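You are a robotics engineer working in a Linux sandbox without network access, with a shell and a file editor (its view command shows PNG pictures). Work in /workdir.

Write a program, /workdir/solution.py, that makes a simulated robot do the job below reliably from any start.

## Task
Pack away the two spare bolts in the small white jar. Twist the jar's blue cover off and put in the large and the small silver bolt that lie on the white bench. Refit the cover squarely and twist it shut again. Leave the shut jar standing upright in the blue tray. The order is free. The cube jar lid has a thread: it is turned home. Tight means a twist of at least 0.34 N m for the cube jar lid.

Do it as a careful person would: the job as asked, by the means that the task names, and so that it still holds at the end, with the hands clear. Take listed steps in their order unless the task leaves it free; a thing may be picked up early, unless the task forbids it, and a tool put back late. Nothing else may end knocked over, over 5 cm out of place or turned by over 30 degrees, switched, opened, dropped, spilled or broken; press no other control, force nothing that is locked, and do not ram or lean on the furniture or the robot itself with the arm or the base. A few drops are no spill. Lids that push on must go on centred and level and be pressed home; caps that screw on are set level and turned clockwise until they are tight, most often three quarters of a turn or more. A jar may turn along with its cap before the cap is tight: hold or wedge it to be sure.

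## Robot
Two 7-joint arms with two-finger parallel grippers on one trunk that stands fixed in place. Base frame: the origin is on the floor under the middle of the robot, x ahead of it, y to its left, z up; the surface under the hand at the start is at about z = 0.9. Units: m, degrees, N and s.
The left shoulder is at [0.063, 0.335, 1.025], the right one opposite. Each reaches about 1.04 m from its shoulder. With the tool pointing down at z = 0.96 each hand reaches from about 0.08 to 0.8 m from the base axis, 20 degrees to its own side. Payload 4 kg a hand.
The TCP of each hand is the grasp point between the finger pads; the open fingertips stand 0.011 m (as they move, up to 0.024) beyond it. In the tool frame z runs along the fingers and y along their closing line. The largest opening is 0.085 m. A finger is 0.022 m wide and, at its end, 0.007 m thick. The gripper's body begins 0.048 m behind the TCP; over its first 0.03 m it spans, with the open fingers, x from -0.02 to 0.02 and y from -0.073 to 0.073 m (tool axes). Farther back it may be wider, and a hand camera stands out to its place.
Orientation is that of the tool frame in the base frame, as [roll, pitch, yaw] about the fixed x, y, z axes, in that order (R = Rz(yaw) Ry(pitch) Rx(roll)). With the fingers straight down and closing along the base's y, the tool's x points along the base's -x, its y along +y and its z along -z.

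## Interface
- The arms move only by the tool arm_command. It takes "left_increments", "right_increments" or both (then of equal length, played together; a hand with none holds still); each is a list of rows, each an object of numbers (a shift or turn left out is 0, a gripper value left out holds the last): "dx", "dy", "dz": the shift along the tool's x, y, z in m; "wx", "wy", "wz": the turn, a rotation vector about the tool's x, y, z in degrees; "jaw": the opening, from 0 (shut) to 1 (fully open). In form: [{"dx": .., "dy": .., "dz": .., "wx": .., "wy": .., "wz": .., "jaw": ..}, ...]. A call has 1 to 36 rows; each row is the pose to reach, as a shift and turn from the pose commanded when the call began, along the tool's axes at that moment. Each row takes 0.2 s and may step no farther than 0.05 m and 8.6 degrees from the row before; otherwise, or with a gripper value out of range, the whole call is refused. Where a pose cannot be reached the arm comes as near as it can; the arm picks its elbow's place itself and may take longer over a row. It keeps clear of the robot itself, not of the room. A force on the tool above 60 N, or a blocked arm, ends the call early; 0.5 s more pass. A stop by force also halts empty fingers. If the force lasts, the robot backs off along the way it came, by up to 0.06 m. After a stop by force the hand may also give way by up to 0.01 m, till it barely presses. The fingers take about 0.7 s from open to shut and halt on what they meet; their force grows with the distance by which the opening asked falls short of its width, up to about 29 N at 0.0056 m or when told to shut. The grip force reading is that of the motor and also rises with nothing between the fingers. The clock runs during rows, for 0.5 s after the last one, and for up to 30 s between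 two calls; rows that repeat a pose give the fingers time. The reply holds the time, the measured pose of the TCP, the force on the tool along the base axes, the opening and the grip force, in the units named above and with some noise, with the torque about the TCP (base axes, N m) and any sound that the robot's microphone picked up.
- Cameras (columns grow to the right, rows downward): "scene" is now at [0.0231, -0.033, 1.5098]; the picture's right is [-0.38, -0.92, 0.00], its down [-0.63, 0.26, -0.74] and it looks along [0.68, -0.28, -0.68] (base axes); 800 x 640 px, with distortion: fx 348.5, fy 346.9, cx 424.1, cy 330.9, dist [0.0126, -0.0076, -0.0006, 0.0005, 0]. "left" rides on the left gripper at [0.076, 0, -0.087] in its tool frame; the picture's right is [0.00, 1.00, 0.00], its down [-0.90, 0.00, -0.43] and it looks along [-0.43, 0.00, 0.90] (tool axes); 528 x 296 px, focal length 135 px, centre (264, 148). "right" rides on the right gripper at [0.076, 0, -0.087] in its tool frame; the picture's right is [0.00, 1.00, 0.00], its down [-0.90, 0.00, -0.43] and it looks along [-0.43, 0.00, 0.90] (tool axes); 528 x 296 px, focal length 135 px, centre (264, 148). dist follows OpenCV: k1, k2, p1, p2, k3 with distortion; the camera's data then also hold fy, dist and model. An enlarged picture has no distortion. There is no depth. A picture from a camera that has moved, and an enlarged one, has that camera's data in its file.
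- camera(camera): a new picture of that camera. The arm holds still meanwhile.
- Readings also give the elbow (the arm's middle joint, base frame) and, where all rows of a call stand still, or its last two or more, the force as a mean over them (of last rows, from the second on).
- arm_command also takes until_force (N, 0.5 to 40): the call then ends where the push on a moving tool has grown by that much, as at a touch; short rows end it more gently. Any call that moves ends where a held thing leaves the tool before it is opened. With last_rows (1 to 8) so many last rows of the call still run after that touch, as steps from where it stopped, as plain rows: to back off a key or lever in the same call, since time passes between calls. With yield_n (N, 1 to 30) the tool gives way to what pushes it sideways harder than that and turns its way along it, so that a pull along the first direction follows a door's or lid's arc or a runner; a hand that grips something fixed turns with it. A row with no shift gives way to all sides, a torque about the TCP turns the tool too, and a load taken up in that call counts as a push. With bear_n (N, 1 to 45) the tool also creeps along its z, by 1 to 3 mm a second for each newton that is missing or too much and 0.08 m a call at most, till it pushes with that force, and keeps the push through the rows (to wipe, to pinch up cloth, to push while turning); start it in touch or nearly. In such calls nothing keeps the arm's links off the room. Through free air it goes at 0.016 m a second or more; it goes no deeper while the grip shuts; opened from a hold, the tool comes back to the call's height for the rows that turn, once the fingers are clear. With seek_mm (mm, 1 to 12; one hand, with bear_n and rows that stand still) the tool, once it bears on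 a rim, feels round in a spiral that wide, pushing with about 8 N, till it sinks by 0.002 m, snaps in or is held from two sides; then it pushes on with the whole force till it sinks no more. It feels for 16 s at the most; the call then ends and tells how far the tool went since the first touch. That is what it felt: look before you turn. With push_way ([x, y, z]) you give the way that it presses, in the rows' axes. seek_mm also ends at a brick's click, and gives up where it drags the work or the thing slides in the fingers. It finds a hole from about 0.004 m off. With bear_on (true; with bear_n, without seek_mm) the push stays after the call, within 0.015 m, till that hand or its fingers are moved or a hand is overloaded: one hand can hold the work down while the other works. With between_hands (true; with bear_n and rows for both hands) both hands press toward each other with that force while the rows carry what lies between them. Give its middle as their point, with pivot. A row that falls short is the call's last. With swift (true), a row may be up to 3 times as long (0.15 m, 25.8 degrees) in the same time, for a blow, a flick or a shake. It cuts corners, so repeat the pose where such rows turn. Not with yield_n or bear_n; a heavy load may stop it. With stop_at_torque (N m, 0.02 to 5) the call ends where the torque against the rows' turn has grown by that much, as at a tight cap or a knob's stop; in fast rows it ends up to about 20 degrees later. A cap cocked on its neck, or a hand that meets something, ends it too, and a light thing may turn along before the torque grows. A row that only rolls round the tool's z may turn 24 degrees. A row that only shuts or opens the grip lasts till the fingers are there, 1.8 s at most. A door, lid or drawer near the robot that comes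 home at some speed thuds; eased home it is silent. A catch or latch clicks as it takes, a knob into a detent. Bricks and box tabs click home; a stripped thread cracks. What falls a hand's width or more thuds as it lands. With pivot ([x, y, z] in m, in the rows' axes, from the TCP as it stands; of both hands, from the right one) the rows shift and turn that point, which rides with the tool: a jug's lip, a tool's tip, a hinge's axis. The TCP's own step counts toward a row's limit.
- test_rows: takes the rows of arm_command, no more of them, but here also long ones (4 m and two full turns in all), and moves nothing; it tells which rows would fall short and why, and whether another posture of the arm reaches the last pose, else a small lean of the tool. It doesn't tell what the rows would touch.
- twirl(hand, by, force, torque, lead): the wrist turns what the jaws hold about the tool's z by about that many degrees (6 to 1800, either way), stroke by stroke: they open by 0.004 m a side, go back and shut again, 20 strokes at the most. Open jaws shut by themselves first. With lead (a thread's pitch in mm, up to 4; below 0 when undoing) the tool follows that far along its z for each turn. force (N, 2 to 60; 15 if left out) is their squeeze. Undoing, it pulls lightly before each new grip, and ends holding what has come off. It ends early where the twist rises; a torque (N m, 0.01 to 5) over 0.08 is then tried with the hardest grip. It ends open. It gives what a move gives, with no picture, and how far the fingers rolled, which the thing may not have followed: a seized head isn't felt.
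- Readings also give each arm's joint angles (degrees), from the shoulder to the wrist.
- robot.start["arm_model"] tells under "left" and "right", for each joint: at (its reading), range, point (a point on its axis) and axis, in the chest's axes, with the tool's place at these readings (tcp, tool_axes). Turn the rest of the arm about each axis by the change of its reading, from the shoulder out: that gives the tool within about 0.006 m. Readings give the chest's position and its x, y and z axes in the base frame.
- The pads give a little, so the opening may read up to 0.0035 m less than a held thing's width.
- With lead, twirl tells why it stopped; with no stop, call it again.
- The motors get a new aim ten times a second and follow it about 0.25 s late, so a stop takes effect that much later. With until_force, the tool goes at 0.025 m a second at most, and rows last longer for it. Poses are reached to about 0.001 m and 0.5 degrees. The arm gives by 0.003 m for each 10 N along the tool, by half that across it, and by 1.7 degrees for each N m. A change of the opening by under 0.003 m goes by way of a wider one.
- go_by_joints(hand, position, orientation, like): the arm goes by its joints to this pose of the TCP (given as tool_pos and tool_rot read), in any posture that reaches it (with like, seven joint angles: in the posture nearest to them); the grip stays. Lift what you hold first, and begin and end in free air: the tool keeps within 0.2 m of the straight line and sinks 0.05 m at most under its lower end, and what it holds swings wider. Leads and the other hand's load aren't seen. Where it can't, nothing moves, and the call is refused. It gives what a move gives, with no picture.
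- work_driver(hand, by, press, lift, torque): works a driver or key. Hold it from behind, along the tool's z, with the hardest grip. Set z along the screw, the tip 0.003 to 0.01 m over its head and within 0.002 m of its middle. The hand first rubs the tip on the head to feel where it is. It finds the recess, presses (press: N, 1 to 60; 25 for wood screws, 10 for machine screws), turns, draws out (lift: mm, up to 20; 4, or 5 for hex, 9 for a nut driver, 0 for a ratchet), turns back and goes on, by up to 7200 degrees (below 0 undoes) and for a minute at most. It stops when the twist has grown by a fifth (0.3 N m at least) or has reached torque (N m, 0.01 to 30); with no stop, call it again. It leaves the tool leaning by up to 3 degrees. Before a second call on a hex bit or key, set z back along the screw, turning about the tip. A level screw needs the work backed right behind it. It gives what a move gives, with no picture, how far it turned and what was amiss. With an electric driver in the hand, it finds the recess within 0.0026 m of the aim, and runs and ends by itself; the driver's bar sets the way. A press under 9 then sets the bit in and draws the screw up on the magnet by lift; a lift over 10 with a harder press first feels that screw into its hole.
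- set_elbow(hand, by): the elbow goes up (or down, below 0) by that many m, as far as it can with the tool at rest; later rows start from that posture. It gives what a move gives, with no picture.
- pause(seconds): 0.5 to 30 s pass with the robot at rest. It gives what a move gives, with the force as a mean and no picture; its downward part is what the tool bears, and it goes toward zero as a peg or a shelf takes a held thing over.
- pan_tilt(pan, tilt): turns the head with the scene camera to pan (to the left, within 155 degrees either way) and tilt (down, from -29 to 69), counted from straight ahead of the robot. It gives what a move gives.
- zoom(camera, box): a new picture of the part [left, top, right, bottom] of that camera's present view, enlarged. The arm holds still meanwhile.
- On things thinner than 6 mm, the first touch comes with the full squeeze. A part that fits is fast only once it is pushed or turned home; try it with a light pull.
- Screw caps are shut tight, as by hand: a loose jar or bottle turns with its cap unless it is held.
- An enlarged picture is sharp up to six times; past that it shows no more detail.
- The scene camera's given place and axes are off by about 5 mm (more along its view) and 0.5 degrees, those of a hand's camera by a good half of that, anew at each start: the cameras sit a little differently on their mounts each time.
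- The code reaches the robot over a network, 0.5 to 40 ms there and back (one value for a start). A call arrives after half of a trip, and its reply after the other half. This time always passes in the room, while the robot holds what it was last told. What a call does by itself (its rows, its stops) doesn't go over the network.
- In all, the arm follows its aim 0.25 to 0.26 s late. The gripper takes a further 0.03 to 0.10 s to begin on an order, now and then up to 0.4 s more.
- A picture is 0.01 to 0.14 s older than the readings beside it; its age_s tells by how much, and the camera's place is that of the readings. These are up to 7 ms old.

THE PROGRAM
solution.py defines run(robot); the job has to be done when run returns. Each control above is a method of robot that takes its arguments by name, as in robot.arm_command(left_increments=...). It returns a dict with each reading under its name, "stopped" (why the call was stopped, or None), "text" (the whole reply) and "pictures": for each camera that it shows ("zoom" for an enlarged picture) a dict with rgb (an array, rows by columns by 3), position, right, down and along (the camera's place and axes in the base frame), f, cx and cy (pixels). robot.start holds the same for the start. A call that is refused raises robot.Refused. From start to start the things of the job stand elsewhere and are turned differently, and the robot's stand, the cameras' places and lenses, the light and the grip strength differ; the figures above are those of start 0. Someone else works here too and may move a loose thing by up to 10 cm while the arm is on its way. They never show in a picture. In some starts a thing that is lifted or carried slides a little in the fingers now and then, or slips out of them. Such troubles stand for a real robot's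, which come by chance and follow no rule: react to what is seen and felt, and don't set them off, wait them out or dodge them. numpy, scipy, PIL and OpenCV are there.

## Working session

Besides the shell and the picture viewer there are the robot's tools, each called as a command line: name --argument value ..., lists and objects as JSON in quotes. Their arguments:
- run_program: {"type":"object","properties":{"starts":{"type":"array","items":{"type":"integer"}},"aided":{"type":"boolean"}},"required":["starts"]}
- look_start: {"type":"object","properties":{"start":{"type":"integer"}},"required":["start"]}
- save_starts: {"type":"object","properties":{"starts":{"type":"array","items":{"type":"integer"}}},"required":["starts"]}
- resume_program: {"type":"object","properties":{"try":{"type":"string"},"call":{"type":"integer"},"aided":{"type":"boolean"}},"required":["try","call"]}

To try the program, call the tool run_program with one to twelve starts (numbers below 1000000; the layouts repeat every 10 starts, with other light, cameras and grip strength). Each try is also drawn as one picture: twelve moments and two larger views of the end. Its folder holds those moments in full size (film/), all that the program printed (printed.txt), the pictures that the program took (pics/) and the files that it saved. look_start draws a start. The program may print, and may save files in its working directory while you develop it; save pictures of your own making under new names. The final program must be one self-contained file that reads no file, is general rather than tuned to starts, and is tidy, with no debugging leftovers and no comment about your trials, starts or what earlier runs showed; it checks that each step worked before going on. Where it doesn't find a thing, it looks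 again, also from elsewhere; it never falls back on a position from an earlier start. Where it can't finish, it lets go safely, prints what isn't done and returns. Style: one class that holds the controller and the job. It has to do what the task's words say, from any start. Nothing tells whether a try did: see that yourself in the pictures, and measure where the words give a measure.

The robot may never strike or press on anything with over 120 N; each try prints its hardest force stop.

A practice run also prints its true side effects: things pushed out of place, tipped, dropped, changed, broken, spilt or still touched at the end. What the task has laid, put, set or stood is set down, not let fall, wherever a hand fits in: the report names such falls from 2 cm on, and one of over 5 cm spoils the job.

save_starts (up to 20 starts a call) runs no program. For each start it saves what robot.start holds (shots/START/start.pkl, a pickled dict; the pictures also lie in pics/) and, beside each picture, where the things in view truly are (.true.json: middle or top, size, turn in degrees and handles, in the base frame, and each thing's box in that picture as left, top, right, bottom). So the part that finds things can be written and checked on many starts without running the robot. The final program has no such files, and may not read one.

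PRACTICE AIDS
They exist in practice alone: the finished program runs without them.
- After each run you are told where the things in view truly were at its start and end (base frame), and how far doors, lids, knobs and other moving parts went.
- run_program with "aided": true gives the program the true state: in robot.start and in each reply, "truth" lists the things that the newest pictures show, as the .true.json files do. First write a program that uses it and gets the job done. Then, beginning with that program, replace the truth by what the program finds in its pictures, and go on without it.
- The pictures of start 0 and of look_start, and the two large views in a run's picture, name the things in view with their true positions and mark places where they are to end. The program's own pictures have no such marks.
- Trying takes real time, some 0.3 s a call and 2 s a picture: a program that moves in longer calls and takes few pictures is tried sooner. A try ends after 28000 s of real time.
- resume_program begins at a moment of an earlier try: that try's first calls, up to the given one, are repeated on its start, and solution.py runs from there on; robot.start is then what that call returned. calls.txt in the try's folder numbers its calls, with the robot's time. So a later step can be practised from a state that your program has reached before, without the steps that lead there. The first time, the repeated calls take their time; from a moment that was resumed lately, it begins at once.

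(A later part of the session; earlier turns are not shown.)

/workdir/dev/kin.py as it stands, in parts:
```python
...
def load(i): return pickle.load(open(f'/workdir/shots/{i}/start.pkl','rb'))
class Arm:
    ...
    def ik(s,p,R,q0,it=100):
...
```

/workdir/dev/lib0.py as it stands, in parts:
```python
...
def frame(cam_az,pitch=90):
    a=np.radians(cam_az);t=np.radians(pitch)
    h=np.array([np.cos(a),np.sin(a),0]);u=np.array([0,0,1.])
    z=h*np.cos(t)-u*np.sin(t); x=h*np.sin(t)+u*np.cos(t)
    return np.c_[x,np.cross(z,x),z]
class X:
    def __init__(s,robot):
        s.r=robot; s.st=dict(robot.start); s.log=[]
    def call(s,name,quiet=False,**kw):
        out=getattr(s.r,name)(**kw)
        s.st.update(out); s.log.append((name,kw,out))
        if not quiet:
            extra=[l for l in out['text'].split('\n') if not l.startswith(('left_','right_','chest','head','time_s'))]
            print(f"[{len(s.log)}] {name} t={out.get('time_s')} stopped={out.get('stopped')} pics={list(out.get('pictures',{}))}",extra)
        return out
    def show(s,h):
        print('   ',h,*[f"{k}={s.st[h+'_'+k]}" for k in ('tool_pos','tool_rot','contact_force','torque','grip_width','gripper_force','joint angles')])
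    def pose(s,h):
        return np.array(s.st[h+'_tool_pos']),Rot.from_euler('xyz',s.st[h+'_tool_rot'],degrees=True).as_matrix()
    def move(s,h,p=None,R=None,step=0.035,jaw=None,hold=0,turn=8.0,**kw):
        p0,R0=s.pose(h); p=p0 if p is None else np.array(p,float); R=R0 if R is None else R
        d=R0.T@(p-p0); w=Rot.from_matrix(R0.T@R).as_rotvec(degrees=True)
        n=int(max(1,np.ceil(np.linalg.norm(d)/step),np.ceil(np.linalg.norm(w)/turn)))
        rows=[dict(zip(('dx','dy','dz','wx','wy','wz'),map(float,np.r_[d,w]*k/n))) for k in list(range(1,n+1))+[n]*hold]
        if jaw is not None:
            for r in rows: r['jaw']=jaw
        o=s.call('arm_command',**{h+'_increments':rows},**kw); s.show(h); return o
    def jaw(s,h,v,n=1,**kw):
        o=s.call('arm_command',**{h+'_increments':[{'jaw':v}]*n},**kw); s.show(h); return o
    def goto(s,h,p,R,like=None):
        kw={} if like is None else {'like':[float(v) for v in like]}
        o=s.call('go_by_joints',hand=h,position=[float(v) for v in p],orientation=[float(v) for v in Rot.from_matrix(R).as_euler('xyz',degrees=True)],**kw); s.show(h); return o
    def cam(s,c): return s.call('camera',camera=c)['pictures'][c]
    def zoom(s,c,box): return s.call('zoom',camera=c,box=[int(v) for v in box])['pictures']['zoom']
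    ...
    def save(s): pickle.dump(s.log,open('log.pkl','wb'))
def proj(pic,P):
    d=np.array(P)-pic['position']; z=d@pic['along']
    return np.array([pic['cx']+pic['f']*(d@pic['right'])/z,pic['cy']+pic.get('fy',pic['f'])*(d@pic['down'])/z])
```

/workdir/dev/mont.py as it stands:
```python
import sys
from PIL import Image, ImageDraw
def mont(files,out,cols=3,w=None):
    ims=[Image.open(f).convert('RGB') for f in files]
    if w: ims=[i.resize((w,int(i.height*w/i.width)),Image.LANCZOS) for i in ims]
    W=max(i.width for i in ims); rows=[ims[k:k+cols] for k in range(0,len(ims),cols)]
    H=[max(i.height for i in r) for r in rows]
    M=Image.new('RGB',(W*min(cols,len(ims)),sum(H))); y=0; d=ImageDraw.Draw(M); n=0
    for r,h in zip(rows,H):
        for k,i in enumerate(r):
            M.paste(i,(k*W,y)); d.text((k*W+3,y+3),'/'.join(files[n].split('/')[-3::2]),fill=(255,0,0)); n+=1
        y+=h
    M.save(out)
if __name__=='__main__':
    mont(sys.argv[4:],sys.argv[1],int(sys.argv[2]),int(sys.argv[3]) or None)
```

```bash
cd /workdir/dev; python3 -c "
from kin import *
np.set_printoptions(precision=3,suppress=True,linewidth=150)
s=load(3);R=Arm(s,'right')
for roll in (0,90,-90):
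  q,ok=R.ik(np.array([0.55,0.0,1.38]),frame(90,10)@Rot.from_euler('z',roll,degrees=True).as_matrix(),[-10,20,0,70,60,60,0]); print(q,ok)
"
cat > e4.py <<'E'
def run(robot):
    x=X(robot)
    try:
        x.call('pause',seconds=0.5)
        x.call('pan_tilt',pan=0,tilt=13)
        P=[0.55,0.0,1.38]
        R0=frame(90,10)
        x.move('right',[0.5,-0.4,1.2],frame(80,60))
        x.move('right',P,R0)
        for roll,j in ((0,0.1),(-90,0.1),(-90,0.0),(-90,0.3),(-90,1)):
            x.move('right',P,R0@Rot.from_euler('z',roll,degrees=True).as_matrix())
            x.jaw('right',j)
            p=x.cam('scene');c=proj(p,[0.55,-0.08,1.4]); x.zoom('scene',[c[0]-100,c[1]-80,c[0]+100,c[1]+80])
            x.cam('right')
    finally: x.save()
E
cat lib0.py e4.py > ../solution.py
```

```text
[-11.071  27.129 -26.123  59.385 -67.097  79.933  82.227] True
[-24.53   34.663 -59.463  58.762 -45.057  68.761 -15.307] True
[158.817 -66.96   45.879  61.168  44.859  68.012 116.824] True
```

resume_program --try "002_start3" --call 3

```text
start 3: the program ran to its end; ended at 29 s after 29 calls; force stops 0; side effects: none; picture: runs/007_start3/film.png
truly, at the start (base frame, m): cube jar middle [0.47, 0.05, 0.938], turned -90.0 degrees; large bolt middle [0.46, 0.27, 0.907], turned -168.0 degrees; small bolt middle [0.46, -0.064, 0.905], turned -111.0 degrees; blue tray top [0.369, -0.321, 0.902], turned -5.0 degrees; cube jar lid middle [0.47, 0.05, 0.971], turned -90.0 degrees; blue tray middle [0.369, -0.321, 0.916], turned -5.0 degrees; fibreboard offcut middle [0.653, 0.063, 0.903], turned -125.0 degrees; usb stick middle [0.676, -0.035, 0.904], turned -70.0 degrees; yellow cube middle [0.7, -0.128, 0.915], turned -102.0 degrees; red cube middle [0.7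, -0.175, 0.915], turned -89.0 degrees; green cube middle [0.7, -0.222, 0.915], turned -100.0 degrees; marker pen middle [0.65, 0.34, 0.909], turned -78.0 degrees
truly, at the end (base frame, m): cube jar middle [0.47, 0.05, 0.938], turned -90.0 degrees; large bolt middle [0.46, 0.27, 0.907], turned -168.0 degrees; blue tray top [0.369, -0.321, 0.902], turned -5.0 degrees; cube jar lid middle [0.47, 0.05, 0.971], turned -90.0 degrees; marker pen middle [0.65, 0.34, 0.909], turned -78.0 degrees
98] tool_rot=[100.1, -0.1, 179.9] contact_force=[-0.5, -0.1, -0.4] torque=[-0.03, -0.03, -0.01] grip_width=0.0084 gripper_force=0.0 joint angles=[-14.9, 28.4, -34.3, 59.3, -62.5, 77.2, 170.9]
[16] arm_command t=24.3 stopped=None pics=[] ["right joints allow a turn about the tool's z of: [350.0, 0.0]"]
    right tool_pos=[0.5502, -0.0, 1.3798] tool_rot=[100.1, -0.1, -179.9] contact_force=[-1.6, 0.7, 0.9] torque=[-0.02, -0.02, -0.02] grip_width=0.0 gripper_force=25.2 joint angles=[-14.9, 28.6, -34.3, 58.9, -62.3, 77.5, 170.8]
[17] camera t=None stopped=None pics=['scene'] ['taken']
[18] zoom t=None stopped=None pics=['zoom'] ['3.98 times; it has an f, cx and cy of its own']
[19] camera t=None stopped=None pics=['right'] ['taken']
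[20] arm_command t=25.2 stopped=None pics=[] ["right joints allow a turn about the tool's z of: [350.0, 0.0]"]
    right tool_pos=[0.5501, -0.0, 1.3799] tool_rot=[100.1, -0.1, -179.8] contact_force=[-0.3, 0.3, 0.6] torque=[0.03, -0.01, 0.0] grip_width=0.0 gripper_force=25.1 joint angles=[-14.9, 28.6, -34.3, 58.9, -62.3, 77.5, 170.8]
[21] arm_command t=26.4 stopped=None pics=[] ["right joints allow a turn about the tool's z of: [350.0, 0.0]"]
    right tool_pos=[0.5501, -0.0, 1.3799] tool_rot=[100.1, -0.1, -179.8] contact_force=[0.1, -0.2, 0.3] torque=[0.02, 0.02, 0.0] grip_width=0.0261 gripper_force=0.0 joint angles=[-14.9, 28.6, -34.3, 58.9, -62.3, 77.5, 170.8]
[22] camera t=None stopped=None pics=['scene'] ['taken']
[23] zoom t=None stopped=None pics=['zoom'] ['3.98 times; it has an f, cx and cy of its own']
[24] camera t=None stopped=None pics=['right'] ['taken']
[25] arm_command t=27.3 stopped=None pics=[] ["right joints allow a turn about the tool's z of: [350.0, 0.0]"]
    right tool_pos=[0.5486, -0.0, 1.3804] tool_rot=[100.1, 0.4, 179.7] contact_force=[-0.3, -0.6, 0.5] torque=[0.01, 0.01, -0.04] grip_width=0.0261 gripper_force=0.0 joint angles=[-15.2, 27.9, -34.4, 59.8, -62.7, 76.9, 171.5]
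[26] arm_command t=28.6 stopped=None pics=[] ["right joints allow a turn about the tool's z of: [350.0, 0.0]"]
    right tool_pos=[0.5493, 0.0001, 1.3792] tool_rot=[100.1, 0.3, 179.8] contact_force=[0.5, -0.4, -0.4] torque=[0.03, -0.03, 0.0] grip_width=0.0853 gripper_force=0.1 joint angles=[-15.2, 28.1, -34.4, 59.9, -62.6, 76.9, 171.6]
[27] camera t=None stopped=None pics=['scene'] ['taken']
[28] zoom t=None stopped=None pics=['zoom'] ['3.98 times; it has an f, cx and cy of its own']
[29] camera t=None stopped=None pics=['right'] ['taken']
```

```bash
cd /workdir/dev; cat > g.py <<'E'
from lib0 import *
log=pickle.load(open('../runs/007_start3/log.pkl','rb'))
outs=[];k=0
for n,kw,o in log:
    if 'right_tool_pos' in o: p=np.array(o['right_tool_pos']);R=Rot.from_euler('xyz',o['right_tool_rot'],degrees=True).as_matrix()
    if n=='zoom':
        pic=o['pictures']['zoom']; ax=0 if k==0 else 1
        S=4000; zz,yy=np.meshgrid(np.arange(-.16,.04,1/S),np.arange(-.1,.1,1/S) if ax==0 else np.arange(-.08,.08,1/S))
        P=p+zz[...,None]*R[:,2]+yy[...,None]*R[:,ax]
        d=P-pic['position'];z=d@pic['along']
        im=cv2.remap(pic['rgb'],(pic['cx']+pic['f']*(d@pic['right'])/z).astype('f4'),(pic['cy']+pic['f']*(d@pic['down'])/z).astype('f4'),1)
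        im=(255*(im/255.)**0.6).astype('u1')
        for v in range(-160,41,20): cv2.line(im,(int((v+160)*4),0),(int((v+160)*4),900),(255,0,0),1); cv2.putText(im,str(v),(int((v+160)*4)+2,12),0,.4,(255,0,0))
        y0=int(round(yy[0,0]*1000))
        for v in range(y0,100,20): cv2.line(im,(0,(v-y0)*4),(900,(v-y0)*4),(255,0,0),1); cv2.putText(im,str(v),(2,(v-y0)*4-2),0,.4,(255,0,0))
        cv2.imwrite(f'../pics/g{k}.png',im[...,::-1]);k+=1
E
python3 g.py; python3 mont.py ../pics/a.png 2 0 ../pics/g0.png ../pics/g1.png ../pics/g3.png ../pics/g4.png
```

```text
(no output)
```

View /workdir/pics/a.png

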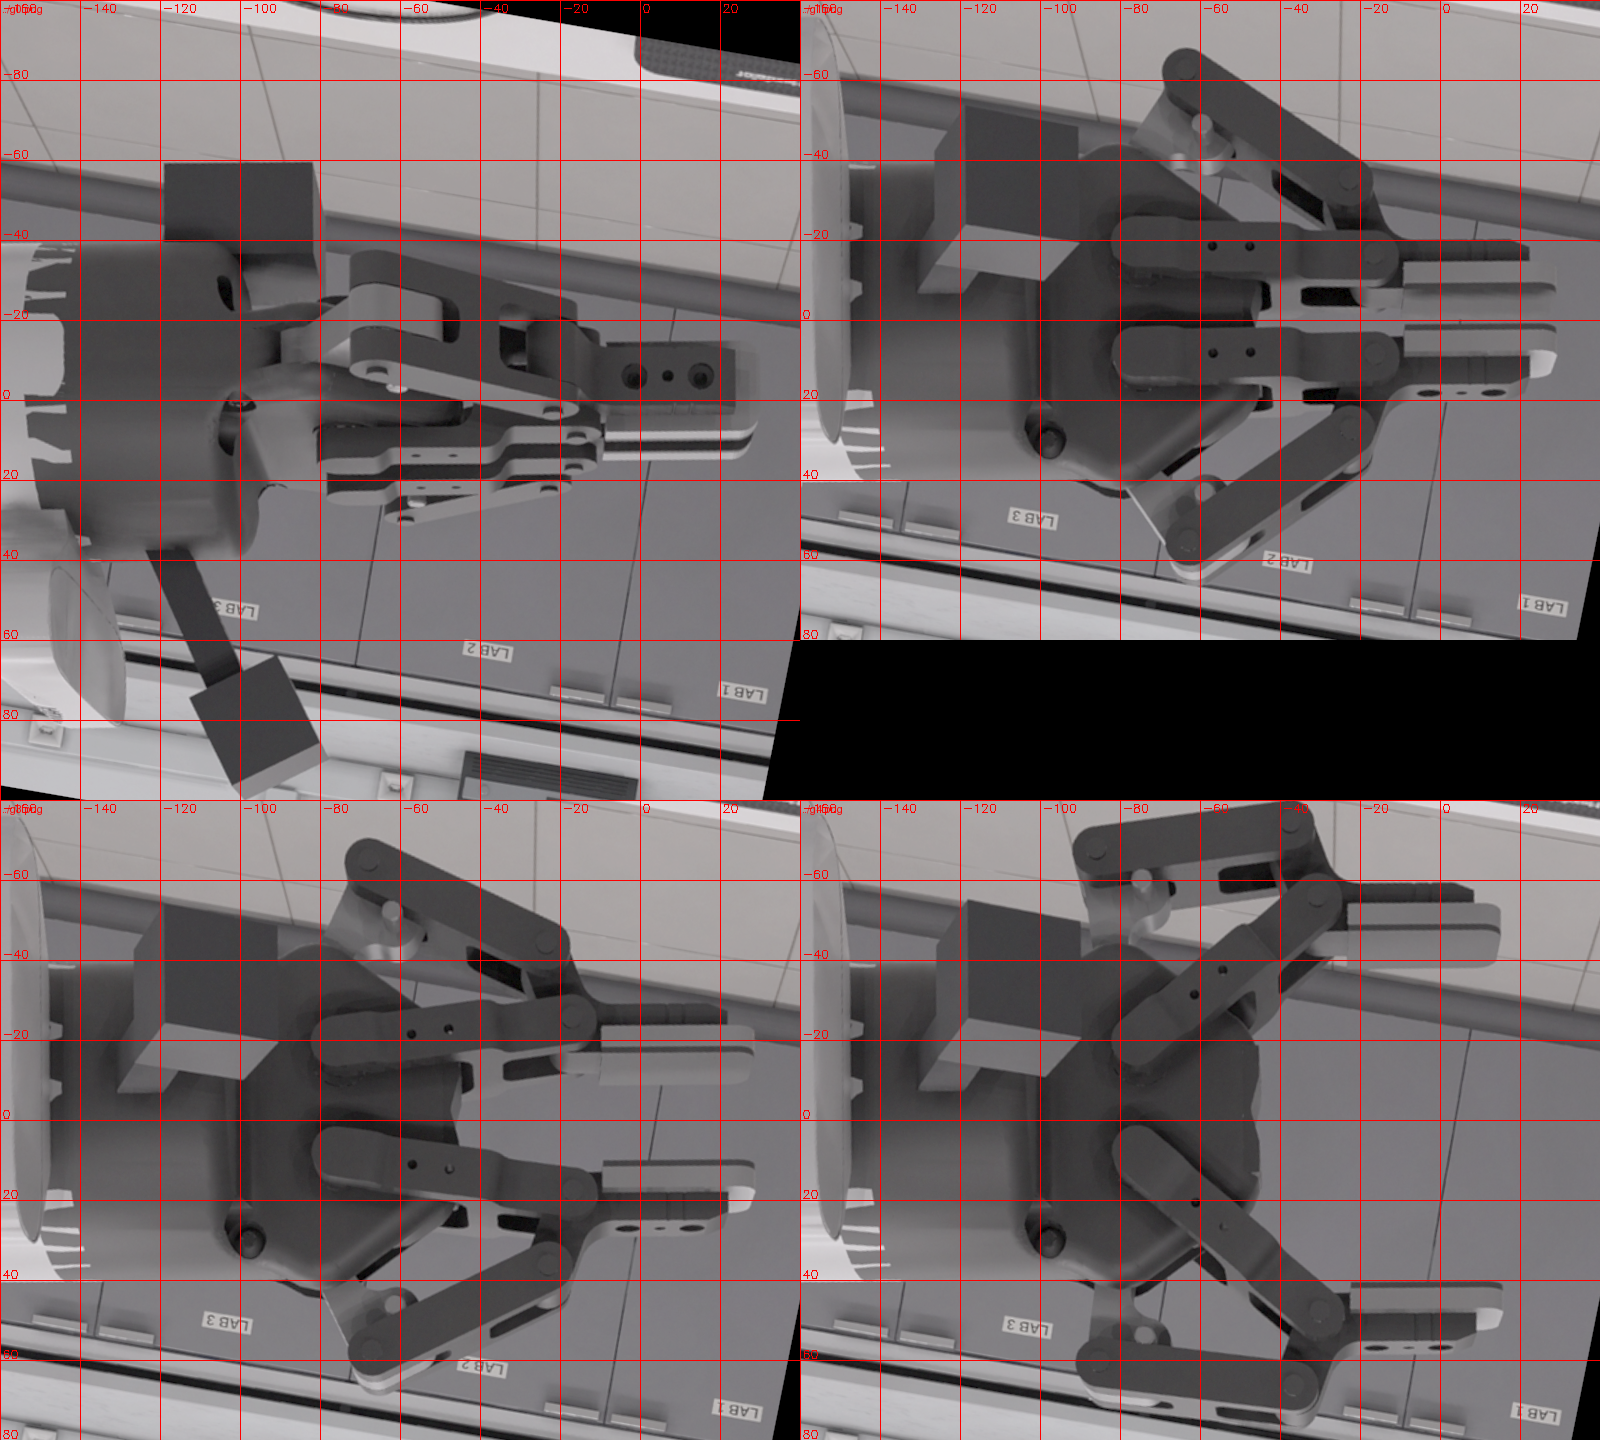

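```bash
cd /workdir/dev; python3 - <<'E'
s=open('lib0.py').read()
s=s.replace("s.log=[]\n","s.log=[]; s.cmd={h:s.est(h) for h in ('left','right')}\n",1)
s=s.replace("    def move(s,h,p=None","""    def est(s,h):
        p,R=s.pose(h); F=R.T@np.array(s.st[h+'_contact_force'])
        return p-R@(F*[.00015,.00015,.0003]), Rot.from_rotvec(-1.7*np.array(s.st[h+'_torque']),degrees=True).as_matrix()@R
    def move(s,h,p=None""")
s=s.replace("p0,R0=s.pose(h); p=p0","p0,R0=s.cmd[h]; p=p0")
s=s.replace("""        o=s.call('arm_command',**{h+'_increments':rows},**kw); s.show(h); return o""","""        o=s.call('arm_command',**{h+'_increments':rows},**kw); s.show(h)
        e=s.est(h)
        s.cmd[h]=e if o['stopped'] or 'bear_n' in kw or np.linalg.norm(e[0]-p)>0.003 else (p,R)
        return o""")
s=s.replace("""**kw); s.show(h); return o
    def cam""","""**kw); s.show(h); s.cmd[h]=(np.array(p,float),R); return o
    def cam""")
s=s.replace("""        print('   ',h,*[f"{k}={s.st[h+'_'+k]}" for k in ('tool_pos','tool_rot','contact_force','torque','grip_width','gripper_force','joint angles')])""","""        print('   ',h[0],*[f"{n}{s.st[h+'_'+k]}".replace(', ',' ') for n,k in (('p','tool_pos'),('r','tool_rot'),('F','contact_force'),('T','torque'),('w','grip_width'),('g','gripper_force'))],[round(v) for v in s.st[h+'_joint angles']])""")
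s=s.replace("""            print(f"[{len(s.log)}] {name} t={out.get('time_s')} stopped={out.get('stopped')} pics={list(out.get('pictures',{}))}",extra)""","""            if out.get('stopped') or extra or name!='arm_command': print(f"[{len(s.log)}] {name} t={out.get('time_s')} stopped={out.get('stopped')}",extra)""")
s+='''
def tr(x,c='left'):
    x.r_=x.call('camera',quiet=True,camera=c)
    print('   TRUTH',*[(t['name'],t['centre'],t['yaw'],t['tilt']) for t in x.st['truth'] if 'centre' in t and ('jar' in t['name'] or 'bolt' in t['name'])])
'''
open('lib0.py','w').write(s)
E
cat > e5.py <<'E'
def run(robot):
    x=X(robot)
    try:
        J=np.array([0.47,0.05,0])
        x.goto('right',J+[0,0,1.06],frame(-85),[36,30,0,70,0,80,-120])
        x.goto('left',[0.47,0.17,1.03],frame(-90,18),[-40,60,-47,112,-52,46,142])
        x.move('left',[0.47,0.10,0.96],frame(-90,18))
        x.move('left',[0.47,0.054,0.935],frame(-90,18),step=0.015,until_force=5)
        x.jaw('left',0)
        x.move('right',J+[0,0,0.982],frame(-90),step=0.015,until_force=5,jaw=0.93)
        for az in (-110,-125,-135,-90,-60,-50,-40,-30,-20,-90):
            x.move('right',J+[0,0,0.982],frame(az),turn=8,until_force=5)
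        z=0.982
        for k in range(8):
            x.move('right',J+[0,0,z],frame(-120),turn=20)
            x.jaw('right',0)
            z+=0.004*60/360
            x.move('right',J+[0,0,z],frame(-60),turn=8,hold=3)
            x.move('right',J+[0,0,z+0.0015],step=0.001,hold=4)
            tr(x)
            if x.st['right_contact_force'][2]>-1.5:
                o=x.move('right',J+[0,0,z+0.006],step=0.001,hold=3,until_force=4)
                if not o['stopped']: break
            x.move('right',J+[0,0,z])
            x.jaw('right',0.93)
        x.move('right',J+[0,0,z+0.03],step=0.005)
        tr(x); x.zoom('left',[164,60,364,240])
    finally: x.save()
E
cat lib0.py e5.py > ../solution.py
```

```text
(no output)
```

resume_program --try "002_start3" --call 3 --aided true

```text
start 3: the program ran to its end; ended at 97 s after 55 calls; force stops 0; side effects: cube jar is still touched; cube jar/cap is still touched; picture: runs/008_start3/film.png
truly, at the start (base frame, m): cube jar middle [0.47, 0.05, 0.938], turned -90.0 degrees; large bolt middle [0.46, 0.27, 0.907], turned -168.0 degrees; small bolt middle [0.46, -0.064, 0.905], turned -111.0 degrees; blue tray top [0.369, -0.321, 0.902], turned -5.0 degrees; cube jar lid middle [0.47, 0.05, 0.971], turned -90.0 degrees; blue tray middle [0.369, -0.321, 0.916], turned -5.0 degrees; fibreboard offcut middle [0.653, 0.063, 0.903], turned -125.0 degrees; usb stick middle [0.676, -0.035, 0.904], turned -70.0 degrees; yellow cube middle [0.7, -0.128, 0.915], turned -102.0 degrees; red cube middle [0.7, -0.175, 0.915], turned -89.0 degrees; green cube middle [0.7, -0.222, 0.915], turned -100.0 degrees; marker pen middle [0.65, 0.34, 0.909], turned -78.0 degrees
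truly, at the end (base frame, m): cube jar middle [0.47, 0.049, 0.941], turned -90.0 degrees; large bolt middle [0.46, 0.27, 0.907], turned -168.0 degrees; small bolt middle [0.46, -0.064, 0.905], turned -111.0 degrees; cube jar lid middle [0.471, 0.049, 1.008], turned -150.0 degrees; fibreboard offcut middle [0.653, 0.063, 0.903], turned -125.0 degrees; usb stick middle [0.676, -0.035, 0.904], turned -70.0 degrees; hex key middle [0.72, 0.23, 0.902], turned -110.0 degrees; fibreboard offcut middle [0.773, 0.011, 0.903], turned -70.0 degrees; marker pen middle [0.65, 0.34, 0.909], turned -78.0 degrees; blue cube middle [0.758, -0.128, 0.915], turned -87.0 degrees; green cube middle [0.7, -0.222, 0.915], turned -100.0 degrees; spares tray middle [0.76, -0.175, 0.912], turned -90.0 degrees; blue tray middle [0.369, -0.321, 0.916], turned -5.0 degrees; red cube middle [0.816, -0.128, 0.915], turned -96.0 degrees; yellow cube middle [0.816, -0.175, 0.915], turned -83.0 degrees; red tray middle [0.915, 0.0, 0.916], turned -88.0 degrees
s the tool got"]
    r p[0.4698 0.0503 0.9865] r[179.9 -0.3 -60.1] F[-0.5 0.7 -1.3] T[0.02 0.0 -0.04] w0.0682 g34.2 [70, 46, 61, 67, -38, 87, -77]
[45] arm_command t=84.2 stopped=None ["right joints allow a turn about the tool's z of: [110.0, -280.0]"]
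    r p[0.4698 0.05 0.9856] r[179.9 -0.3 -60.1] F[-1.0 0.2 1.7] T[0.01 -0.02 -0.05] w0.0682 g35.0 [70, 46, 61, 67, -38, 87, -77]
[46] arm_command t=85.2 stopped=None ["right joints allow a turn about the tool's z of: [110.0, -280.0]"]
    r p[0.47 0.0501 0.9843] r[179.9 -0.3 -60.1] F[0.2 -1.1 -0.6] T[-0.01 -0.01 -0.01] w0.0793 g0.1 [70, 46, 61, 67, -38, 87, -77]
[47] arm_command t=86.7 stopped=None ["right joints allow a turn about the tool's z of: [50.0, -340.0]"]
    r p[0.4702 0.0494 0.9844] r[179.9 0.4 -120.1] F[-0.1 1.1 0.3] T[0.0 0.01 0.02] w0.0793 g0.2 [74, 50, 73, 68, -48, 92, -131]
[48] arm_command t=88.6 stopped=None ["right joints allow a turn about the tool's z of: [50.0, -340.0]"]
    r p[0.47 0.0497 0.9848] r[179.7 0.4 -120.0] F[-1.3 -1.0 -0.4] T[0.0 0.0 0.0] w0.0687 g34.1 [73, 50, 73, 68, -48, 92, -131]
[49] arm_command t=91.3 stopped=None ["right joints allow a turn about the tool's z of: [110.0, -280.0]"]
    r p[0.4697 0.0498 0.9854] r[179.7 0.2 -59.9] F[0.0 -0.3 1.4] T[0.04 0.04 0.01] w0.0687 g35.2 [70, 46, 62, 67, -40, 88, -76]
[50] arm_command t=93.0 stopped=None ["right joints allow a turn about the tool's z of: [110.0, -280.0]"]
    r p[0.4697 0.0497 0.9861] r[179.8 0.2 -59.9] F[1.2 -0.2 -0.2] T[-0.02 0.0 0.0] w0.0687 g35.0 [70, 46, 62, 67, -40, 88, -76]
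   TRUTH ('cube jar', [0.47, 0.049, 0.941], -90.0, 0) ('large bolt', [0.46, 0.27, 0.907], -168.0, 0) ('small bolt', [0.46, -0.064, 0.905], -111.0, 0) ('cube jar lid', [0.47, 0.05, 0.979], -150.0, 0)
[52] arm_command t=95.2 stopped=None ["right joints allow a turn about the tool's z of: [110.0, -280.0]"]
    r p[0.4703 0.0498 0.991] r[179.8 0.2 -59.9] F[-0.3 -0.8 -0.1] T[0.04 0.02 0.0] w0.0687 g34.3 [70, 46, 62, 66, -40, 89, -76]
[53] arm_command t=96.8 stopped=None ["right joints allow a turn about the tool's z of: [110.0, -280.0]"]
    r p[0.471 0.0493 1.0145] r[179.8 0.2 -59.9] F[-0.1 0.2 -0.5] T[-0.01 0.01 0.01] w0.0687 g34.6 [69, 45, 62, 63, -39, 92, -78]
   TRUTH ('cube jar', [0.47, 0.049, 0.941], -90.0, 0) ('large bolt', [0.46, 0.27, 0.907], -168.0, 0) ('small bolt', [0.46, -0.064, 0.905], -111.0, 0) ('cube jar lid', [0.471, 0.049, 1.008], -150.0, 0)
[55] zoom t=None stopped=None ['1.64 times; it has an f, cx and cy of its own']
```

```bash
cd /workdir; cat runs/008_start3/printed.txt | cut -c1-200
```

```text
[1] go_by_joints t=20.5 stopped=None []
    r p[0.4701 0.05 1.0598] r[-180.0 -0.1 -85.0] F[-1.0 -0.5 0.3] T[0.0 0.0 0.01] w0.085 g0.1 [49, 36, 14, 54, -8, 91, -123]
[2] go_by_joints t=23.6 stopped=None []
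    l p[0.4703 0.1699 1.0304] r[179.3 -71.8 -89.5] F[-0.8 0.2 -0.8] T[0.01 0.01 0.03] w0.0852 g0.0 [-49, 44, -48, 106, -46, 63, 127]
[3] arm_command t=24.7 stopped=None ["left joints allow a turn about the tool's z of: [150.0, -330.0]"]
    l p[0.471 0.1001 0.9604] r[179.1 -71.9 -89.3] F[0.0 -0.4 -0.6] T[0.0 0.03 -0.01] w0.0852 g0.1 [-40, 54, -48, 111, -51, 47, 136]
[4] arm_command t=27.3 stopped=None ["left joints allow a turn about the tool's z of: [150.0, -330.0]"]
    l p[0.4698 0.0543 0.9349] r[179.3 -71.8 -89.4] F[0.1 -0.4 -0.6] T[-0.02 -0.01 0.0] w0.0852 g0.1 [-35, 59, -50, 113, -55, 38, 141]
[5] arm_command t=29.0 stopped=None ["left joints allow a turn about the tool's z of: [150.0, -330.0]"]
    l p[0.4697 0.0543 0.9349] r[179.3 -71.8 -89.4] F[0.9 0.2 -1.3] T[0.02 0.01 0.02] w0.0592 g34.9 [-35, 59, -51, 113, -55, 38, 141]
[6] arm_command t=32.6 stopped=None ["right joints allow a turn about the tool's z of: [60.0, -340.0]"]
    r p[0.4702 0.0496 0.982] r[179.7 -0.2 -90.1] F[-0.5 0.3 -0.4] T[0.01 0.01 0.0] w0.0795 g0.1 [50, 37, 14, 66, -9, 78, -127]
[7] arm_command t=33.8 stopped=None ["right joints allow a turn about the tool's z of: [40.0, -360.0]"]
    r p[0.4704 0.0497 0.9818] r[-179.7 -0.1 -110.2] F[0.3 0.1 0.1] T[0.0 -0.01 0.0] w0.0795 g0.1 [53, 37, 19, 66, -12, 78, -145]
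[8] arm_command t=34.7 stopped=None ["right joints allow a turn about the tool's z of: [20.0, -360.0]"]
    r p[0.4698 0.0496 0.9818] r[-179.8 -0.1 -124.8] F[0.6 -0.1 -0.6] T[-0.01 0.0 -0.01] w0.0795 g0.1 [54, 38, 23, 67, -14, 78, -158]
[9] arm_command t=35.6 stopped=None ["right joints allow a turn about the tool's z of: [10.0, -360.0]"]
    r p[0.4701 0.0499 0.9824] r[-179.8 0.0 -134.8] F[-0.4 0.1 0.9] T[0.02 0.01 0.01] w0.0795 g0.0 [56, 38, 25, 67, -15, 79, -167]
[10] arm_command t=37.4 stopped=None ["right joints allow a turn about the tool's z of: [60.0, -340.0]"]
    r p[0.4699 0.0497 0.9818] r[-179.9 0.0 -89.9] F[-1.0 -0.2 0.4] T[0.0 0.0 0.0] w0.0795 g0.1 [50, 37, 15, 66, -9, 78, -126]
[11] arm_command t=38.7 stopped=None ["right joints allow a turn about the tool's z of: [90.0, -310.0]"]
    r p[0.4698 0.0503 0.982] r[-179.9 -0.1 -59.7] F[0.4 0.1 0.2] T[0.0 -0.01 -0.02] w0.0795 g0.1 [47, 37, 8, 66, -5, 77, -99]
[12] arm_command t=39.7 stopped=None ["right joints allow a turn about the tool's z of: [100.0, -300.0]"]
    r p[0.4699 0.0498 0.982] r[180.0 -0.1 -50.0] F[-0.1 -0.1 0.1] T[0.02 -0.03 -0.01] w0.0795 g0.1 [46, 37, 6, 66, -3, 77, -90]
[13] arm_command t=40.6 stopped=None ["right joints allow a turn about the tool's z of: [120.0, -290.0]"]
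    r p[0.47 0.0498 0.9817] r[-179.9 -0.1 -40.0] F[0.2 0.5 -0.1] T[-0.03 0.02 -0.03] w0.0795 g0.0 [44, 37, 3, 66, -2, 77, -81]
[14] arm_command t=41.6 stopped=None ["right joints allow a turn about the tool's z of: [130.0, -280.0]"]
    r p[0.4698 0.0499 0.9821] r[180.0 -0.1 -29.9] F[0.6 -0.1 0.1] T[-0.01 0.02 -0.02] w0.0795 g0.0 [43, 37, 1, 66, 0, 77, -72]
[15] arm_command t=42.5 stopped=None ["right joints allow a turn about the tool's z of: [130.0, -270.0]"]
    r p[0.4714 0.0495 0.982] r[-179.9 0.0 -20.3] F[2.0 -0.6 0.1] T[0.14 0.09 -0.15] w0.0795 g0.5 [42, 37, -1, 66, 1, 77, -63]
[16] arm_command t=44.8 stopped=None ["right joints allow a turn about the tool's z of: [70.0, -340.0]"]
    r p[0.4699 0.0503 0.9812] r[-180.0 0.0 -90.2] F[-0.3 0.8 0.1] T[-0.04 0.0 0.01] w0.0795 g0.0 [50, 37, 15, 66, -9, 78, -126]
[17] arm_command t=45.8 stopped=None ["right joints allow a turn about the tool's z of: [40.0, -360.0]"]
    r p[0.4701 0.0494 0.9807] r[180.0 0.0 -120.1] F[0.9 0.0 -1.4] T[0.02 -0.01 0.0] w0.0795 g0.1 [61, 40, 38, 67, -23, 80, -147]
[18] arm_command t=47.4 stopped=None ["right joints allow a turn about the tool's z of: [40.0, -360.0]"]
    r p[0.4702 0.05 0.982] r[179.9 0.1 -120.1] F[-1.0 -0.1 0.9] T[0.02 0.01 -0.02] w0.0685 g34.8 [61, 40, 37, 67, -23, 80, -147]
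[19] arm_command t=50.2 stopped=None ["right joints allow a turn about the tool's z of: [100.0, -300.0]"]
    r p[0.4697 0.0498 0.9831] r[179.7 -0.1 -60.3] F[-0.5 0.1 -1.8] T[-0.01 -0.01 0.01] w0.0685 g34.7 [54, 38, 23, 66, -14, 79, -93]
[20] arm_command t=51.9 stopped=None ["right joints allow a turn about the tool's z of: [100.0, -300.0]"]
    r p[0.4696 0.0499 0.9832] r[179.8 -0.1 -60.3] F[-0.5 0.8 -2.1] T[-0.02 -0.01 -0.03] w0.0685 g34.3 [54, 38, 23, 66, -14, 79, -93]
   TRUTH ('cube jar', [0.47, 0.049, 0.938], -90.0, 0) ('large bolt', [0.46, 0.27, 0.907], -168.0, 0) ('small bolt', [0.46, -0.064, 0.905], -111.0, 0) ('cube jar lid', [0.47, 0.05, 0.973], -30.0, 0)
[22] arm_command t=52.7 stopped=None ["right joints allow a turn about the tool's z of: [100.0, -300.0]"]
    r p[0.4701 0.0502 0.9828] r[179.7 0.0 -60.2] F[-2.1 0.9 -2.1] T[0.01 0.01 -0.01] w0.0685 g34.6 [54, 38, 23, 66, -14, 79, -93]
[23] arm_command t=54.2 stopped=None ["right joints allow a turn about the tool's z of: [100.0, -300.0]"]
    r p[0.4701 0.0501 0.9828] r[179.7 0.0 -60.2] F[0.0 -0.7 0.0] T[0.0 -0.01 -0.04] w0.0793 g0.1 [54, 38, 23, 66, -14, 79, -93]
[24] arm_command t=55.6 stopped=None ["right joints allow a turn about the tool's z of: [50.0, -360.0]"]
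    r p[0.4699 0.0502 0.9822] r[-179.7 0.0 -120.2] F[0.9 0.1 -0.8] T[-0.02 0.02 0.0] w0.0793 g0.1 [73, 49, 70, 68, -45, 90, -133]
[25] arm_command t=57.1 stopped=None ["right joints allow a turn about the tool's z of: [50.0, -360.0]"]
    r p[0.4701 0.0504 0.983] r[179.9 -0.1 -120.2] F[-0.1 -0.2 0.1] T[-0.03 0.01 -0.03] w0.0686 g34.4 [73, 49, 69, 67, -45, 90, -133]
[26] arm_command t=59.8 stopped=None ["right joints allow a turn about the tool's z of: [110.0, -300.0]"]
    r p[0.4695 0.0503 0.9835] r[179.8 -0.2 -60.1] F[-2.6 0.2 -0.4] T[-0.02 0.0 -0.03] w0.0686 g34.2 [69, 45, 57, 67, -36, 86, -79]
[27] arm_command t=61.6 stopped=None ["right joints allow a turn about the tool's z of: [110.0, -300.0]"]
    r p[0.4697 0.0504 0.9837] r[179.7 -0.2 -60.1] F[-1.3 0.0 -0.1] T[0.01 0.03 -0.01] w0.0686 g34.3 [69, 45, 57, 67, -36, 86, -79]
   TRUTH ('cube jar', [0.47, 0.05, 0.938], -90.0, 0) ('large bolt', [0.46, 0.27, 0.907], -168.0, 0) ('small bolt', [0.46, -0.064, 0.905], -111.0, 0) ('cube jar lid', [0.47, 0.05, 0.973], 30.0, 0)
[29] arm_command t=63.3 stopped=stopped in row 6 (right hand): the force on the tool changed by as much as was asked; the commanded pose now lies on the row's line, as far along as the tool got ["righ
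    r p[0.4693 0.0501 0.9857] r[179.7 -0.2 -60.2] F[-1.3 0.0 -2.2] T[-0.04 0.03 0.01] w0.0686 g34.7 [69, 45, 57, 67, -36, 86, -79]
[30] arm_command t=64.1 stopped=None ["right joints allow a turn about the tool's z of: [110.0, -300.0]"]
    r p[0.4697 0.0502 0.9841] r[179.8 -0.1 -60.1] F[-1.1 0.6 3.7] T[-0.07 0.07 -0.03] w0.0686 g34.6 [69, 45, 57, 67, -36, 86, -79]
[31] arm_command t=65.0 stopped=None ["right joints allow a turn about the tool's z of: [110.0, -300.0]"]
    r p[0.4698 0.0502 0.9823] r[179.8 -0.1 -60.1] F[0.6 0.1 -1.3] T[0.03 0.02 -0.02] w0.0786 g0.0 [69, 45, 57, 67, -36, 86, -78]
[32] arm_command t=66.5 stopped=None ["right joints allow a turn about the tool's z of: [50.0, -340.0]"]
    r p[0.47 0.0507 0.9828] r[-179.8 -0.1 -120.3] F[0.2 0.1 -0.9] T[0.0 0.03 -0.01] w0.0786 g0.2 [73, 50, 71, 67, -46, 91, -133]
[33] arm_command t=68.2 stopped=None ["right joints allow a turn about the tool's z of: [50.0, -340.0]"]
    r p[0.4702 0.0505 0.9831] r[-179.8 -0.1 -120.1] F[0.7 0.0 -0.4] T[-0.01 -0.02 -0.01] w0.0686 g34.5 [73, 50, 71, 67, -46, 91, -132]
[34] arm_command t=70.9 stopped=None ["right joints allow a turn about the tool's z of: [110.0, -280.0]"]
    r p[0.4695 0.0506 0.9836] r[-180.0 -0.2 -60.2] F[-0.8 0.9 0.1] T[0.03 0.04 -0.05] w0.0686 g34.7 [70, 45, 58, 67, -37, 86, -78]
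[35] arm_command t=72.7 stopped=None ["right joints allow a turn about the tool's z of: [110.0, -280.0]"]
    r p[0.4694 0.0506 0.984] r[179.9 -0.2 -60.2] F[0.8 -0.8 -2.0] T[0.03 0.0 -0.04] w0.0686 g34.6 [70, 45, 58, 67, -37, 86, -78]
   TRUTH ('cube jar', [0.47, 0.049, 0.94], -90.0, 0) ('large bolt', [0.46, 0.27, 0.907], -168.0, 0) ('small bolt', [0.46, -0.064, 0.905], -111.0, 0) ('cube jar lid', [0.47, 0.05, 0.976], 90.0, 0)
[37] arm_command t=73.5 stopped=None ["right joints allow a turn about the tool's z of: [110.0, -300.0]"]
    r p[0.4693 0.0505 0.9838] r[-180.0 -0.2 -60.2] F[0.0 0.0 0.2] T[-0.01 -0.02 -0.07] w0.0686 g34.4 [70, 45, 58, 67, -37, 86, -78]
[38] arm_command t=74.4 stopped=None ["right joints allow a turn about the tool's z of: [110.0, -300.0]"]
    r p[0.4694 0.0505 0.9839] r[-180.0 -0.2 -60.2] F[-0.2 0.9 0.0] T[0.01 -0.02 0.01] w0.0791 g0.1 [70, 45, 58, 67, -37, 86, -78]
[39] arm_command t=75.9 stopped=None ["right joints allow a turn about the tool's z of: [50.0, -340.0]"]
    r p[0.4695 0.0504 0.9832] r[-179.7 -0.1 -120.0] F[-0.1 0.2 -1.4] T[-0.02 -0.02 0.02] w0.0791 g0.1 [74, 51, 73, 67, -48, 92, -132]
[40] arm_command t=77.4 stopped=None ["right joints allow a turn about the tool's z of: [50.0, -340.0]"]
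    r p[0.4702 0.05 0.9839] r[-179.8 -0.2 -120.0] F[0.8 1.1 -0.4] T[0.01 0.0 0.01] w0.0682 g33.8 [74, 51, 73, 67, -48, 92, -132]
[41] arm_command t=80.1 stopped=None ["right joints allow a turn about the tool's z of: [110.0, -280.0]"]
    r p[0.4701 0.0503 0.9842] r[179.9 -0.3 -60.1] F[-1.6 0.3 1.8] T[0.03 0.01 -0.08] w0.0682 g34.5 [70, 46, 61, 67, -39, 87, -77]
[42] arm_command t=81.8 stopped=None ["right joints allow a turn about the tool's z of: [110.0, -280.0]"]
    r p[0.4697 0.0504 0.9846] r[179.9 -0.3 -60.1] F[-1.5 -0.1 -1.1] T[-0.02 -0.03 -0.03] w0.0682 g35.0 [70, 46, 61, 67, -39, 87, -77]
   TRUTH ('cube jar', [0.47, 0.049, 0.94], -90.0, 0) ('large bolt', [0.46, 0.27, 0.907], -168.0, 0) ('small bolt', [0.46, -0.064, 0.905], -111.0, 0) ('cube jar lid', [0.47, 0.049, 0.976], 150.0, 0)
[44] arm_command t=83.5 stopped=stopped in row 5 (right hand): the force on the tool changed by as much as was asked; the commanded pose now lies on the row's line, as far along as the tool got ["righ
    r p[0.4698 0.0503 0.9865] r[179.9 -0.3 -60.1] F[-0.5 0.7 -1.3] T[0.02 0.0 -0.04] w0.0682 g34.2 [70, 46, 61, 67, -38, 87, -77]
[45] arm_command t=84.2 stopped=None ["right joints allow a turn about the tool's z of: [110.0, -280.0]"]
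    r p[0.4698 0.05 0.9856] r[179.9 -0.3 -60.1] F[-1.0 0.2 1.7] T[0.01 -0.02 -0.05] w0.0682 g35.0 [70, 46, 61, 67, -38, 87, -77]
[46] arm_command t=85.2 stopped=None ["right joints allow a turn about the tool's z of: [110.0, -280.0]"]
    r p[0.47 0.0501 0.9843] r[179.9 -0.3 -60.1] F[0.2 -1.1 -0.6] T[-0.01 -0.01 -0.01] w0.0793 g0.1 [70, 46, 61, 67, -38, 87, -77]
[47] arm_command t=86.7 stopped=None ["right joints allow a turn about the tool's z of: [50.0, -340.0]"]
    r p[0.4702 0.0494 0.9844] r[179.9 0.4 -120.1] F[-0.1 1.1 0.3] T[0.0 0.01 0.02] w0.0793 g0.2 [74, 50, 73, 68, -48, 92, -131]
[48] arm_command t=88.6 stopped=None ["right joints allow a turn about the tool's z of: [50.0, -340.0]"]
    r p[0.47 0.0497 0.9848] r[179.7 0.4 -120.0] F[-1.3 -1.0 -0.4] T[0.0 0.0 0.0] w0.0687 g34.1 [73, 50, 73, 68, -48, 92, -131]
[49] arm_command t=91.3 stopped=None ["right joints allow a turn about the tool's z of: [110.0, -280.0]"]
    r p[0.4697 0.0498 0.9854] r[179.7 0.2 -59.9] F[0.0 -0.3 1.4] T[0.04 0.04 0.01] w0.0687 g35.2 [70, 46, 62, 67, -40, 88, -76]
[50] arm_command t=93.0 stopped=None ["right joints allow a turn about the tool's z of: [110.0, -280.0]"]
    r p[0.4697 0.0497 0.9861] r[179.8 0.2 -59.9] F[1.2 -0.2 -0.2] T[-0.02 0.0 0.0] w0.0687 g35.0 [70, 46, 62, 67, -40, 88, -76]
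   TRUTH ('cube jar', [0.47, 0.049, 0.941], -90.0, 0) ('large bolt', [0.46, 0.27, 0.907], -168.0, 0) ('small bolt', [0.46, -0.064, 0.905], -111.0, 0) ('cube jar lid', [0.47, 0.05, 0.979], -150.0, 0)
[52] arm_command t=95.2 stopped=None ["right joints allow a turn about the tool's z of: [110.0, -280.0]"]
    r p[0.4703 0.0498 0.991] r[179.8 0.2 -59.9] F[-0.3 -0.8 -0.1] T[0.04 0.02 0.0] w0.0687 g34.3 [70, 46, 62, 66, -40, 89, -76]
[53] arm_command t=96.8 stopped=None ["right joints allow a turn about the tool's z of: [110.0, -280.0]"]
    r p[0.471 0.0493 1.0145] r[179.8 0.2 -59.9] F[-0.1 0.2 -0.5] T[-0.01 0.01 0.01] w0.0687 g34.6 [69, 45, 62, 63, -39, 92, -78]
   TRUTH ('cube jar', [0.47, 0.049, 0.941], -90.0, 0) ('large bolt', [0.46, 0.27, 0.907], -168.0, 0) ('small bolt', [0.46, -0.064, 0.905], -111.0, 0) ('cube jar lid', [0.471, 0.049, 1.008], -150.0, 0)
[55] zoom t=None stopped=None ['1.64 times; it has an f, cx and cy of its own']
```

```bash
cd /workdir/dev; sed -i "s/if not l.startswith(('left_','right_','chest','head','time_s'))/if not l.startswith(('left_','right_','chest','head','time_s','left joints','right joints','stopped in'))/; s/stopped={out.get('stopped')}\",extra/stopped={str(out.get('stopped'))[:110]}\",extra/" lib0.py
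cat > e6.py <<'E'
def run(robot):
    x=X(robot)
    try:
        x.call('pause',seconds=0.5)
        x.cmd={h:x.est(h) for h in ('left','right')}
        J=np.array([0.47,0.05,0])
        x.jaw('left',1); x.move('left',[0.47,0.054,0.935],frame(-90,18)); x.jaw('left',0)
        tr(x); x.zoom('left',[184,90,344,230])
        x.move('right',J+[0,0,1.0],frame(-50))
        x.move('right',J+[0,0,0.975],step=0.002,until_force=3); tr(x)
        z=0.982
        for k in range(8):
            x.move('right',None,None,hold=3,bear_n=5)
            o=x.move('right',None,frame(-130),turn=4,bear_n=5,stop_at_torque=0.45,hold=2); x.show('left')
            tr(x)
            if o['stopped']: break
            x.jaw('right',0.93)
            x.move('right',J+[0,0,0.983],frame(-50))
            x.jaw('right',0)
        x.call('pause',seconds=0.5); x.show('right'); x.show('left')
        x.jaw('right',1); tr(x); x.zoom('left',[184,90,344,230])
    finally: x.save()
E
cat lib0.py e6.py > ../solution.py; tail -2 ../runs/008_start3/calls.txt
```

```text
57 96.8 s camera
58 96.8 s zoom
```

resume_program --try "008_start3" --call 56 --aided true

```text
start 3: the program ran to its end; ended at 146 s after 34 calls; force stops 0; side effects: cube jar is still touched; picture: runs/009_start3/film.png
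truly, at the start (base frame, m): cube jar middle [0.47, 0.05, 0.938], turned -90.0 degrees; large bolt middle [0.46, 0.27, 0.907], turned -168.0 degrees; small bolt middle [0.46, -0.064, 0.905], turned -111.0 degrees; blue tray top [0.369, -0.321, 0.902], turned -5.0 degrees; cube jar lid middle [0.47, 0.05, 0.971], turned -90.0 degrees; blue tray middle [0.369, -0.321, 0.916], turned -5.0 degrees; fibreboard offcut middle [0.653, 0.063, 0.903], turned -125.0 degrees; usb stick middle [0.676, -0.035, 0.904], turned -70.0 degrees; yellow cube middle [0.7, -0.128, 0.915], turned -102.0 degrees; red cube middle [0.7, -0.175, 0.915], turned -89.0 degrees; green cube middle [0.7, -0.222, 0.915], turned -100.0 degrees; marker pen middle [0.65, 0.34, 0.909], turned -78.0 degrees
truly, at the end (base frame, m): cube jar middle [0.47, 0.049, 0.938], turned -91.0 degrees; large bolt middle [0.46, 0.27, 0.907], turned -168.0 degrees; small bolt middle [0.46, -0.064, 0.905], turned -111.0 degrees; blue tray top [0.369, -0.321, 0.902], turned -5.0 degrees; cube jar lid middle [0.469, 0.049, 0.972], turned -39.0 degrees; fibreboard offcut middle [0.653, 0.063, 0.903], turned -125.0 degrees; usb stick middle [0.676, -0.035, 0.904], turned -70.0 degrees; hex key middle [0.72, 0.23, 0.902], turned -110.0 degrees; fibreboard offcut middle [0.773, 0.011, 0.903], turned -70.0 degrees; red cube middle [0.7, -0.175, 0.915], turned -89.0 degrees; marker pen middle [0.65, 0.34, 0.909], turned -78.0 degrees; blue cube middle [0.758, -0.128, 0.915], turned -87.0 degrees; green cube middle [0.7, -0.222, 0.915], turned -100.0 degrees; spares tray middle [0.76, -0.175, 0.912], turned -90.0 degrees; blue tray middle [0.369, -0.321, 0.916], turned -5.0 degrees; red cube middle [0.816, -0.128, 0.915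], turned -96.0 degrees
8 -0.5] T[-0.01 0.03 -0.02] w0.0687 g34.7 [68, 43, 53, 68, -33, 84, -70]
    r p[0.469 0.0506 0.9817] r[-179.8 0.0 -50.2] F[-0.9 -0.8 4.5] T[-0.04 0.08 0.01] w0.0687 g34.8 [68, 43, 53, 68, -33, 84, -70]
    r p[0.47 0.0508 0.9808] r[-179.9 0.1 -129.8] F[0.7 -2.2 4.8] T[-0.11 -0.2 0.04] w0.0687 g34.5 [72, 48, 67, 68, -44, 89, -144]
    l p[0.4692 0.0544 0.9346] r[179.7 -72.2 -89.8] F[0.0 1.1 0.3] T[0.04 0.19 -0.06] w0.0594 g34.6 [-35, 59, -51, 113, -55, 38, 141]
   TRUTH ('cube jar', [0.469, 0.05, 0.937], -90.0, 0) ('large bolt', [0.46, 0.27, 0.907], -168.0, 0) ('small bolt', [0.46, -0.064, 0.905], -111.0, 0) ('cube jar lid', [0.469, 0.05, 0.972], -19.0, 0)
    r p[0.47 0.0507 0.981] r[-179.8 0.2 -129.8] F[0.0 -0.7 0.1] T[-0.01 0.02 -0.02] w0.0798 g0.1 [72, 48, 67, 68, -43, 89, -144]
    r p[0.4696 0.05 0.981] r[179.9 -0.1 -49.9] F[-0.3 0.5 -0.7] T[-0.02 -0.01 -0.01] w0.0798 g0.0 [66, 42, 49, 67, -30, 83, -72]
    r p[0.4694 0.0499 0.9815] r[179.8 -0.1 -50.0] F[-0.7 -0.2 -0.1] T[-0.03 0.02 -0.02] w0.0683 g34.5 [66, 42, 49, 67, -30, 83, -72]
    r p[0.4695 0.0499 0.9814] r[179.9 0.0 -50.0] F[-0.5 -0.8 4.9] T[-0.07 0.1 0.0] w0.0683 g35.0 [66, 42, 49, 67, -30, 83, -72]
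[29] arm_command t=144.2 stopped=stopped in row 6 (right hand): the torque grew by the amount asked; the commanded pose is now the measured one []
    r p[0.4693 0.0497 0.9813] r[179.9 0.1 -70.3] F[0.3 0.4 0.7] T[-0.02 0.04 -0.32] w0.0683 g34.8 [68, 43, 52, 67, -33, 84, -90]
    l p[0.4693 0.0539 0.9347] r[-179.8 -72.1 -90.4] F[-0.1 0.1 0.6] T[0.06 -0.09 0.38] w0.0594 g34.6 [-35, 59, -51, 113, -55, 38, 141]
   TRUTH ('cube jar', [0.469, 0.049, 0.938], -90.0, 0) ('large bolt', [0.46, 0.27, 0.907], -168.0, 0) ('small bolt', [0.46, -0.064, 0.905], -111.0, 0) ('cube jar lid', [0.469, 0.049, 0.972], -39.0, 0)
[31] pause t=145.2 stopped=None []
    r p[0.4694 0.0498 0.9813] r[179.9 0.0 -70.2] F[0.2 -0.1 0.8] T[0.03 0.01 -0.13] w0.0683 g34.5 [68, 43, 52, 67, -33, 84, -90]
    l p[0.4694 0.054 0.9347] r[-179.7 -72.1 -90.6] F[-0.2 -1.1 0.5] T[0.0 0.02 0.06] w0.0594 g34.4 [-35, 59, -51, 113, -55, 38, 141]
    r p[0.4692 0.0499 0.9813] r[179.9 0.1 -69.8] F[-0.5 0.6 -0.4] T[0.0 0.0 -0.02] w0.0852 g0.1 [68, 43, 52, 67, -33, 84, -90]
   TRUTH ('cube jar', [0.47, 0.049, 0.938], -91.0, 0) ('large bolt', [0.46, 0.27, 0.907], -168.0, 0) ('small bolt', [0.46, -0.064, 0.905], -111.0, 0) ('cube jar lid', [0.469, 0.049, 0.972], -39.0, 0)
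[34] zoom t=None stopped=None ['2.11 times; it has an f, cx and cy of its own']
```

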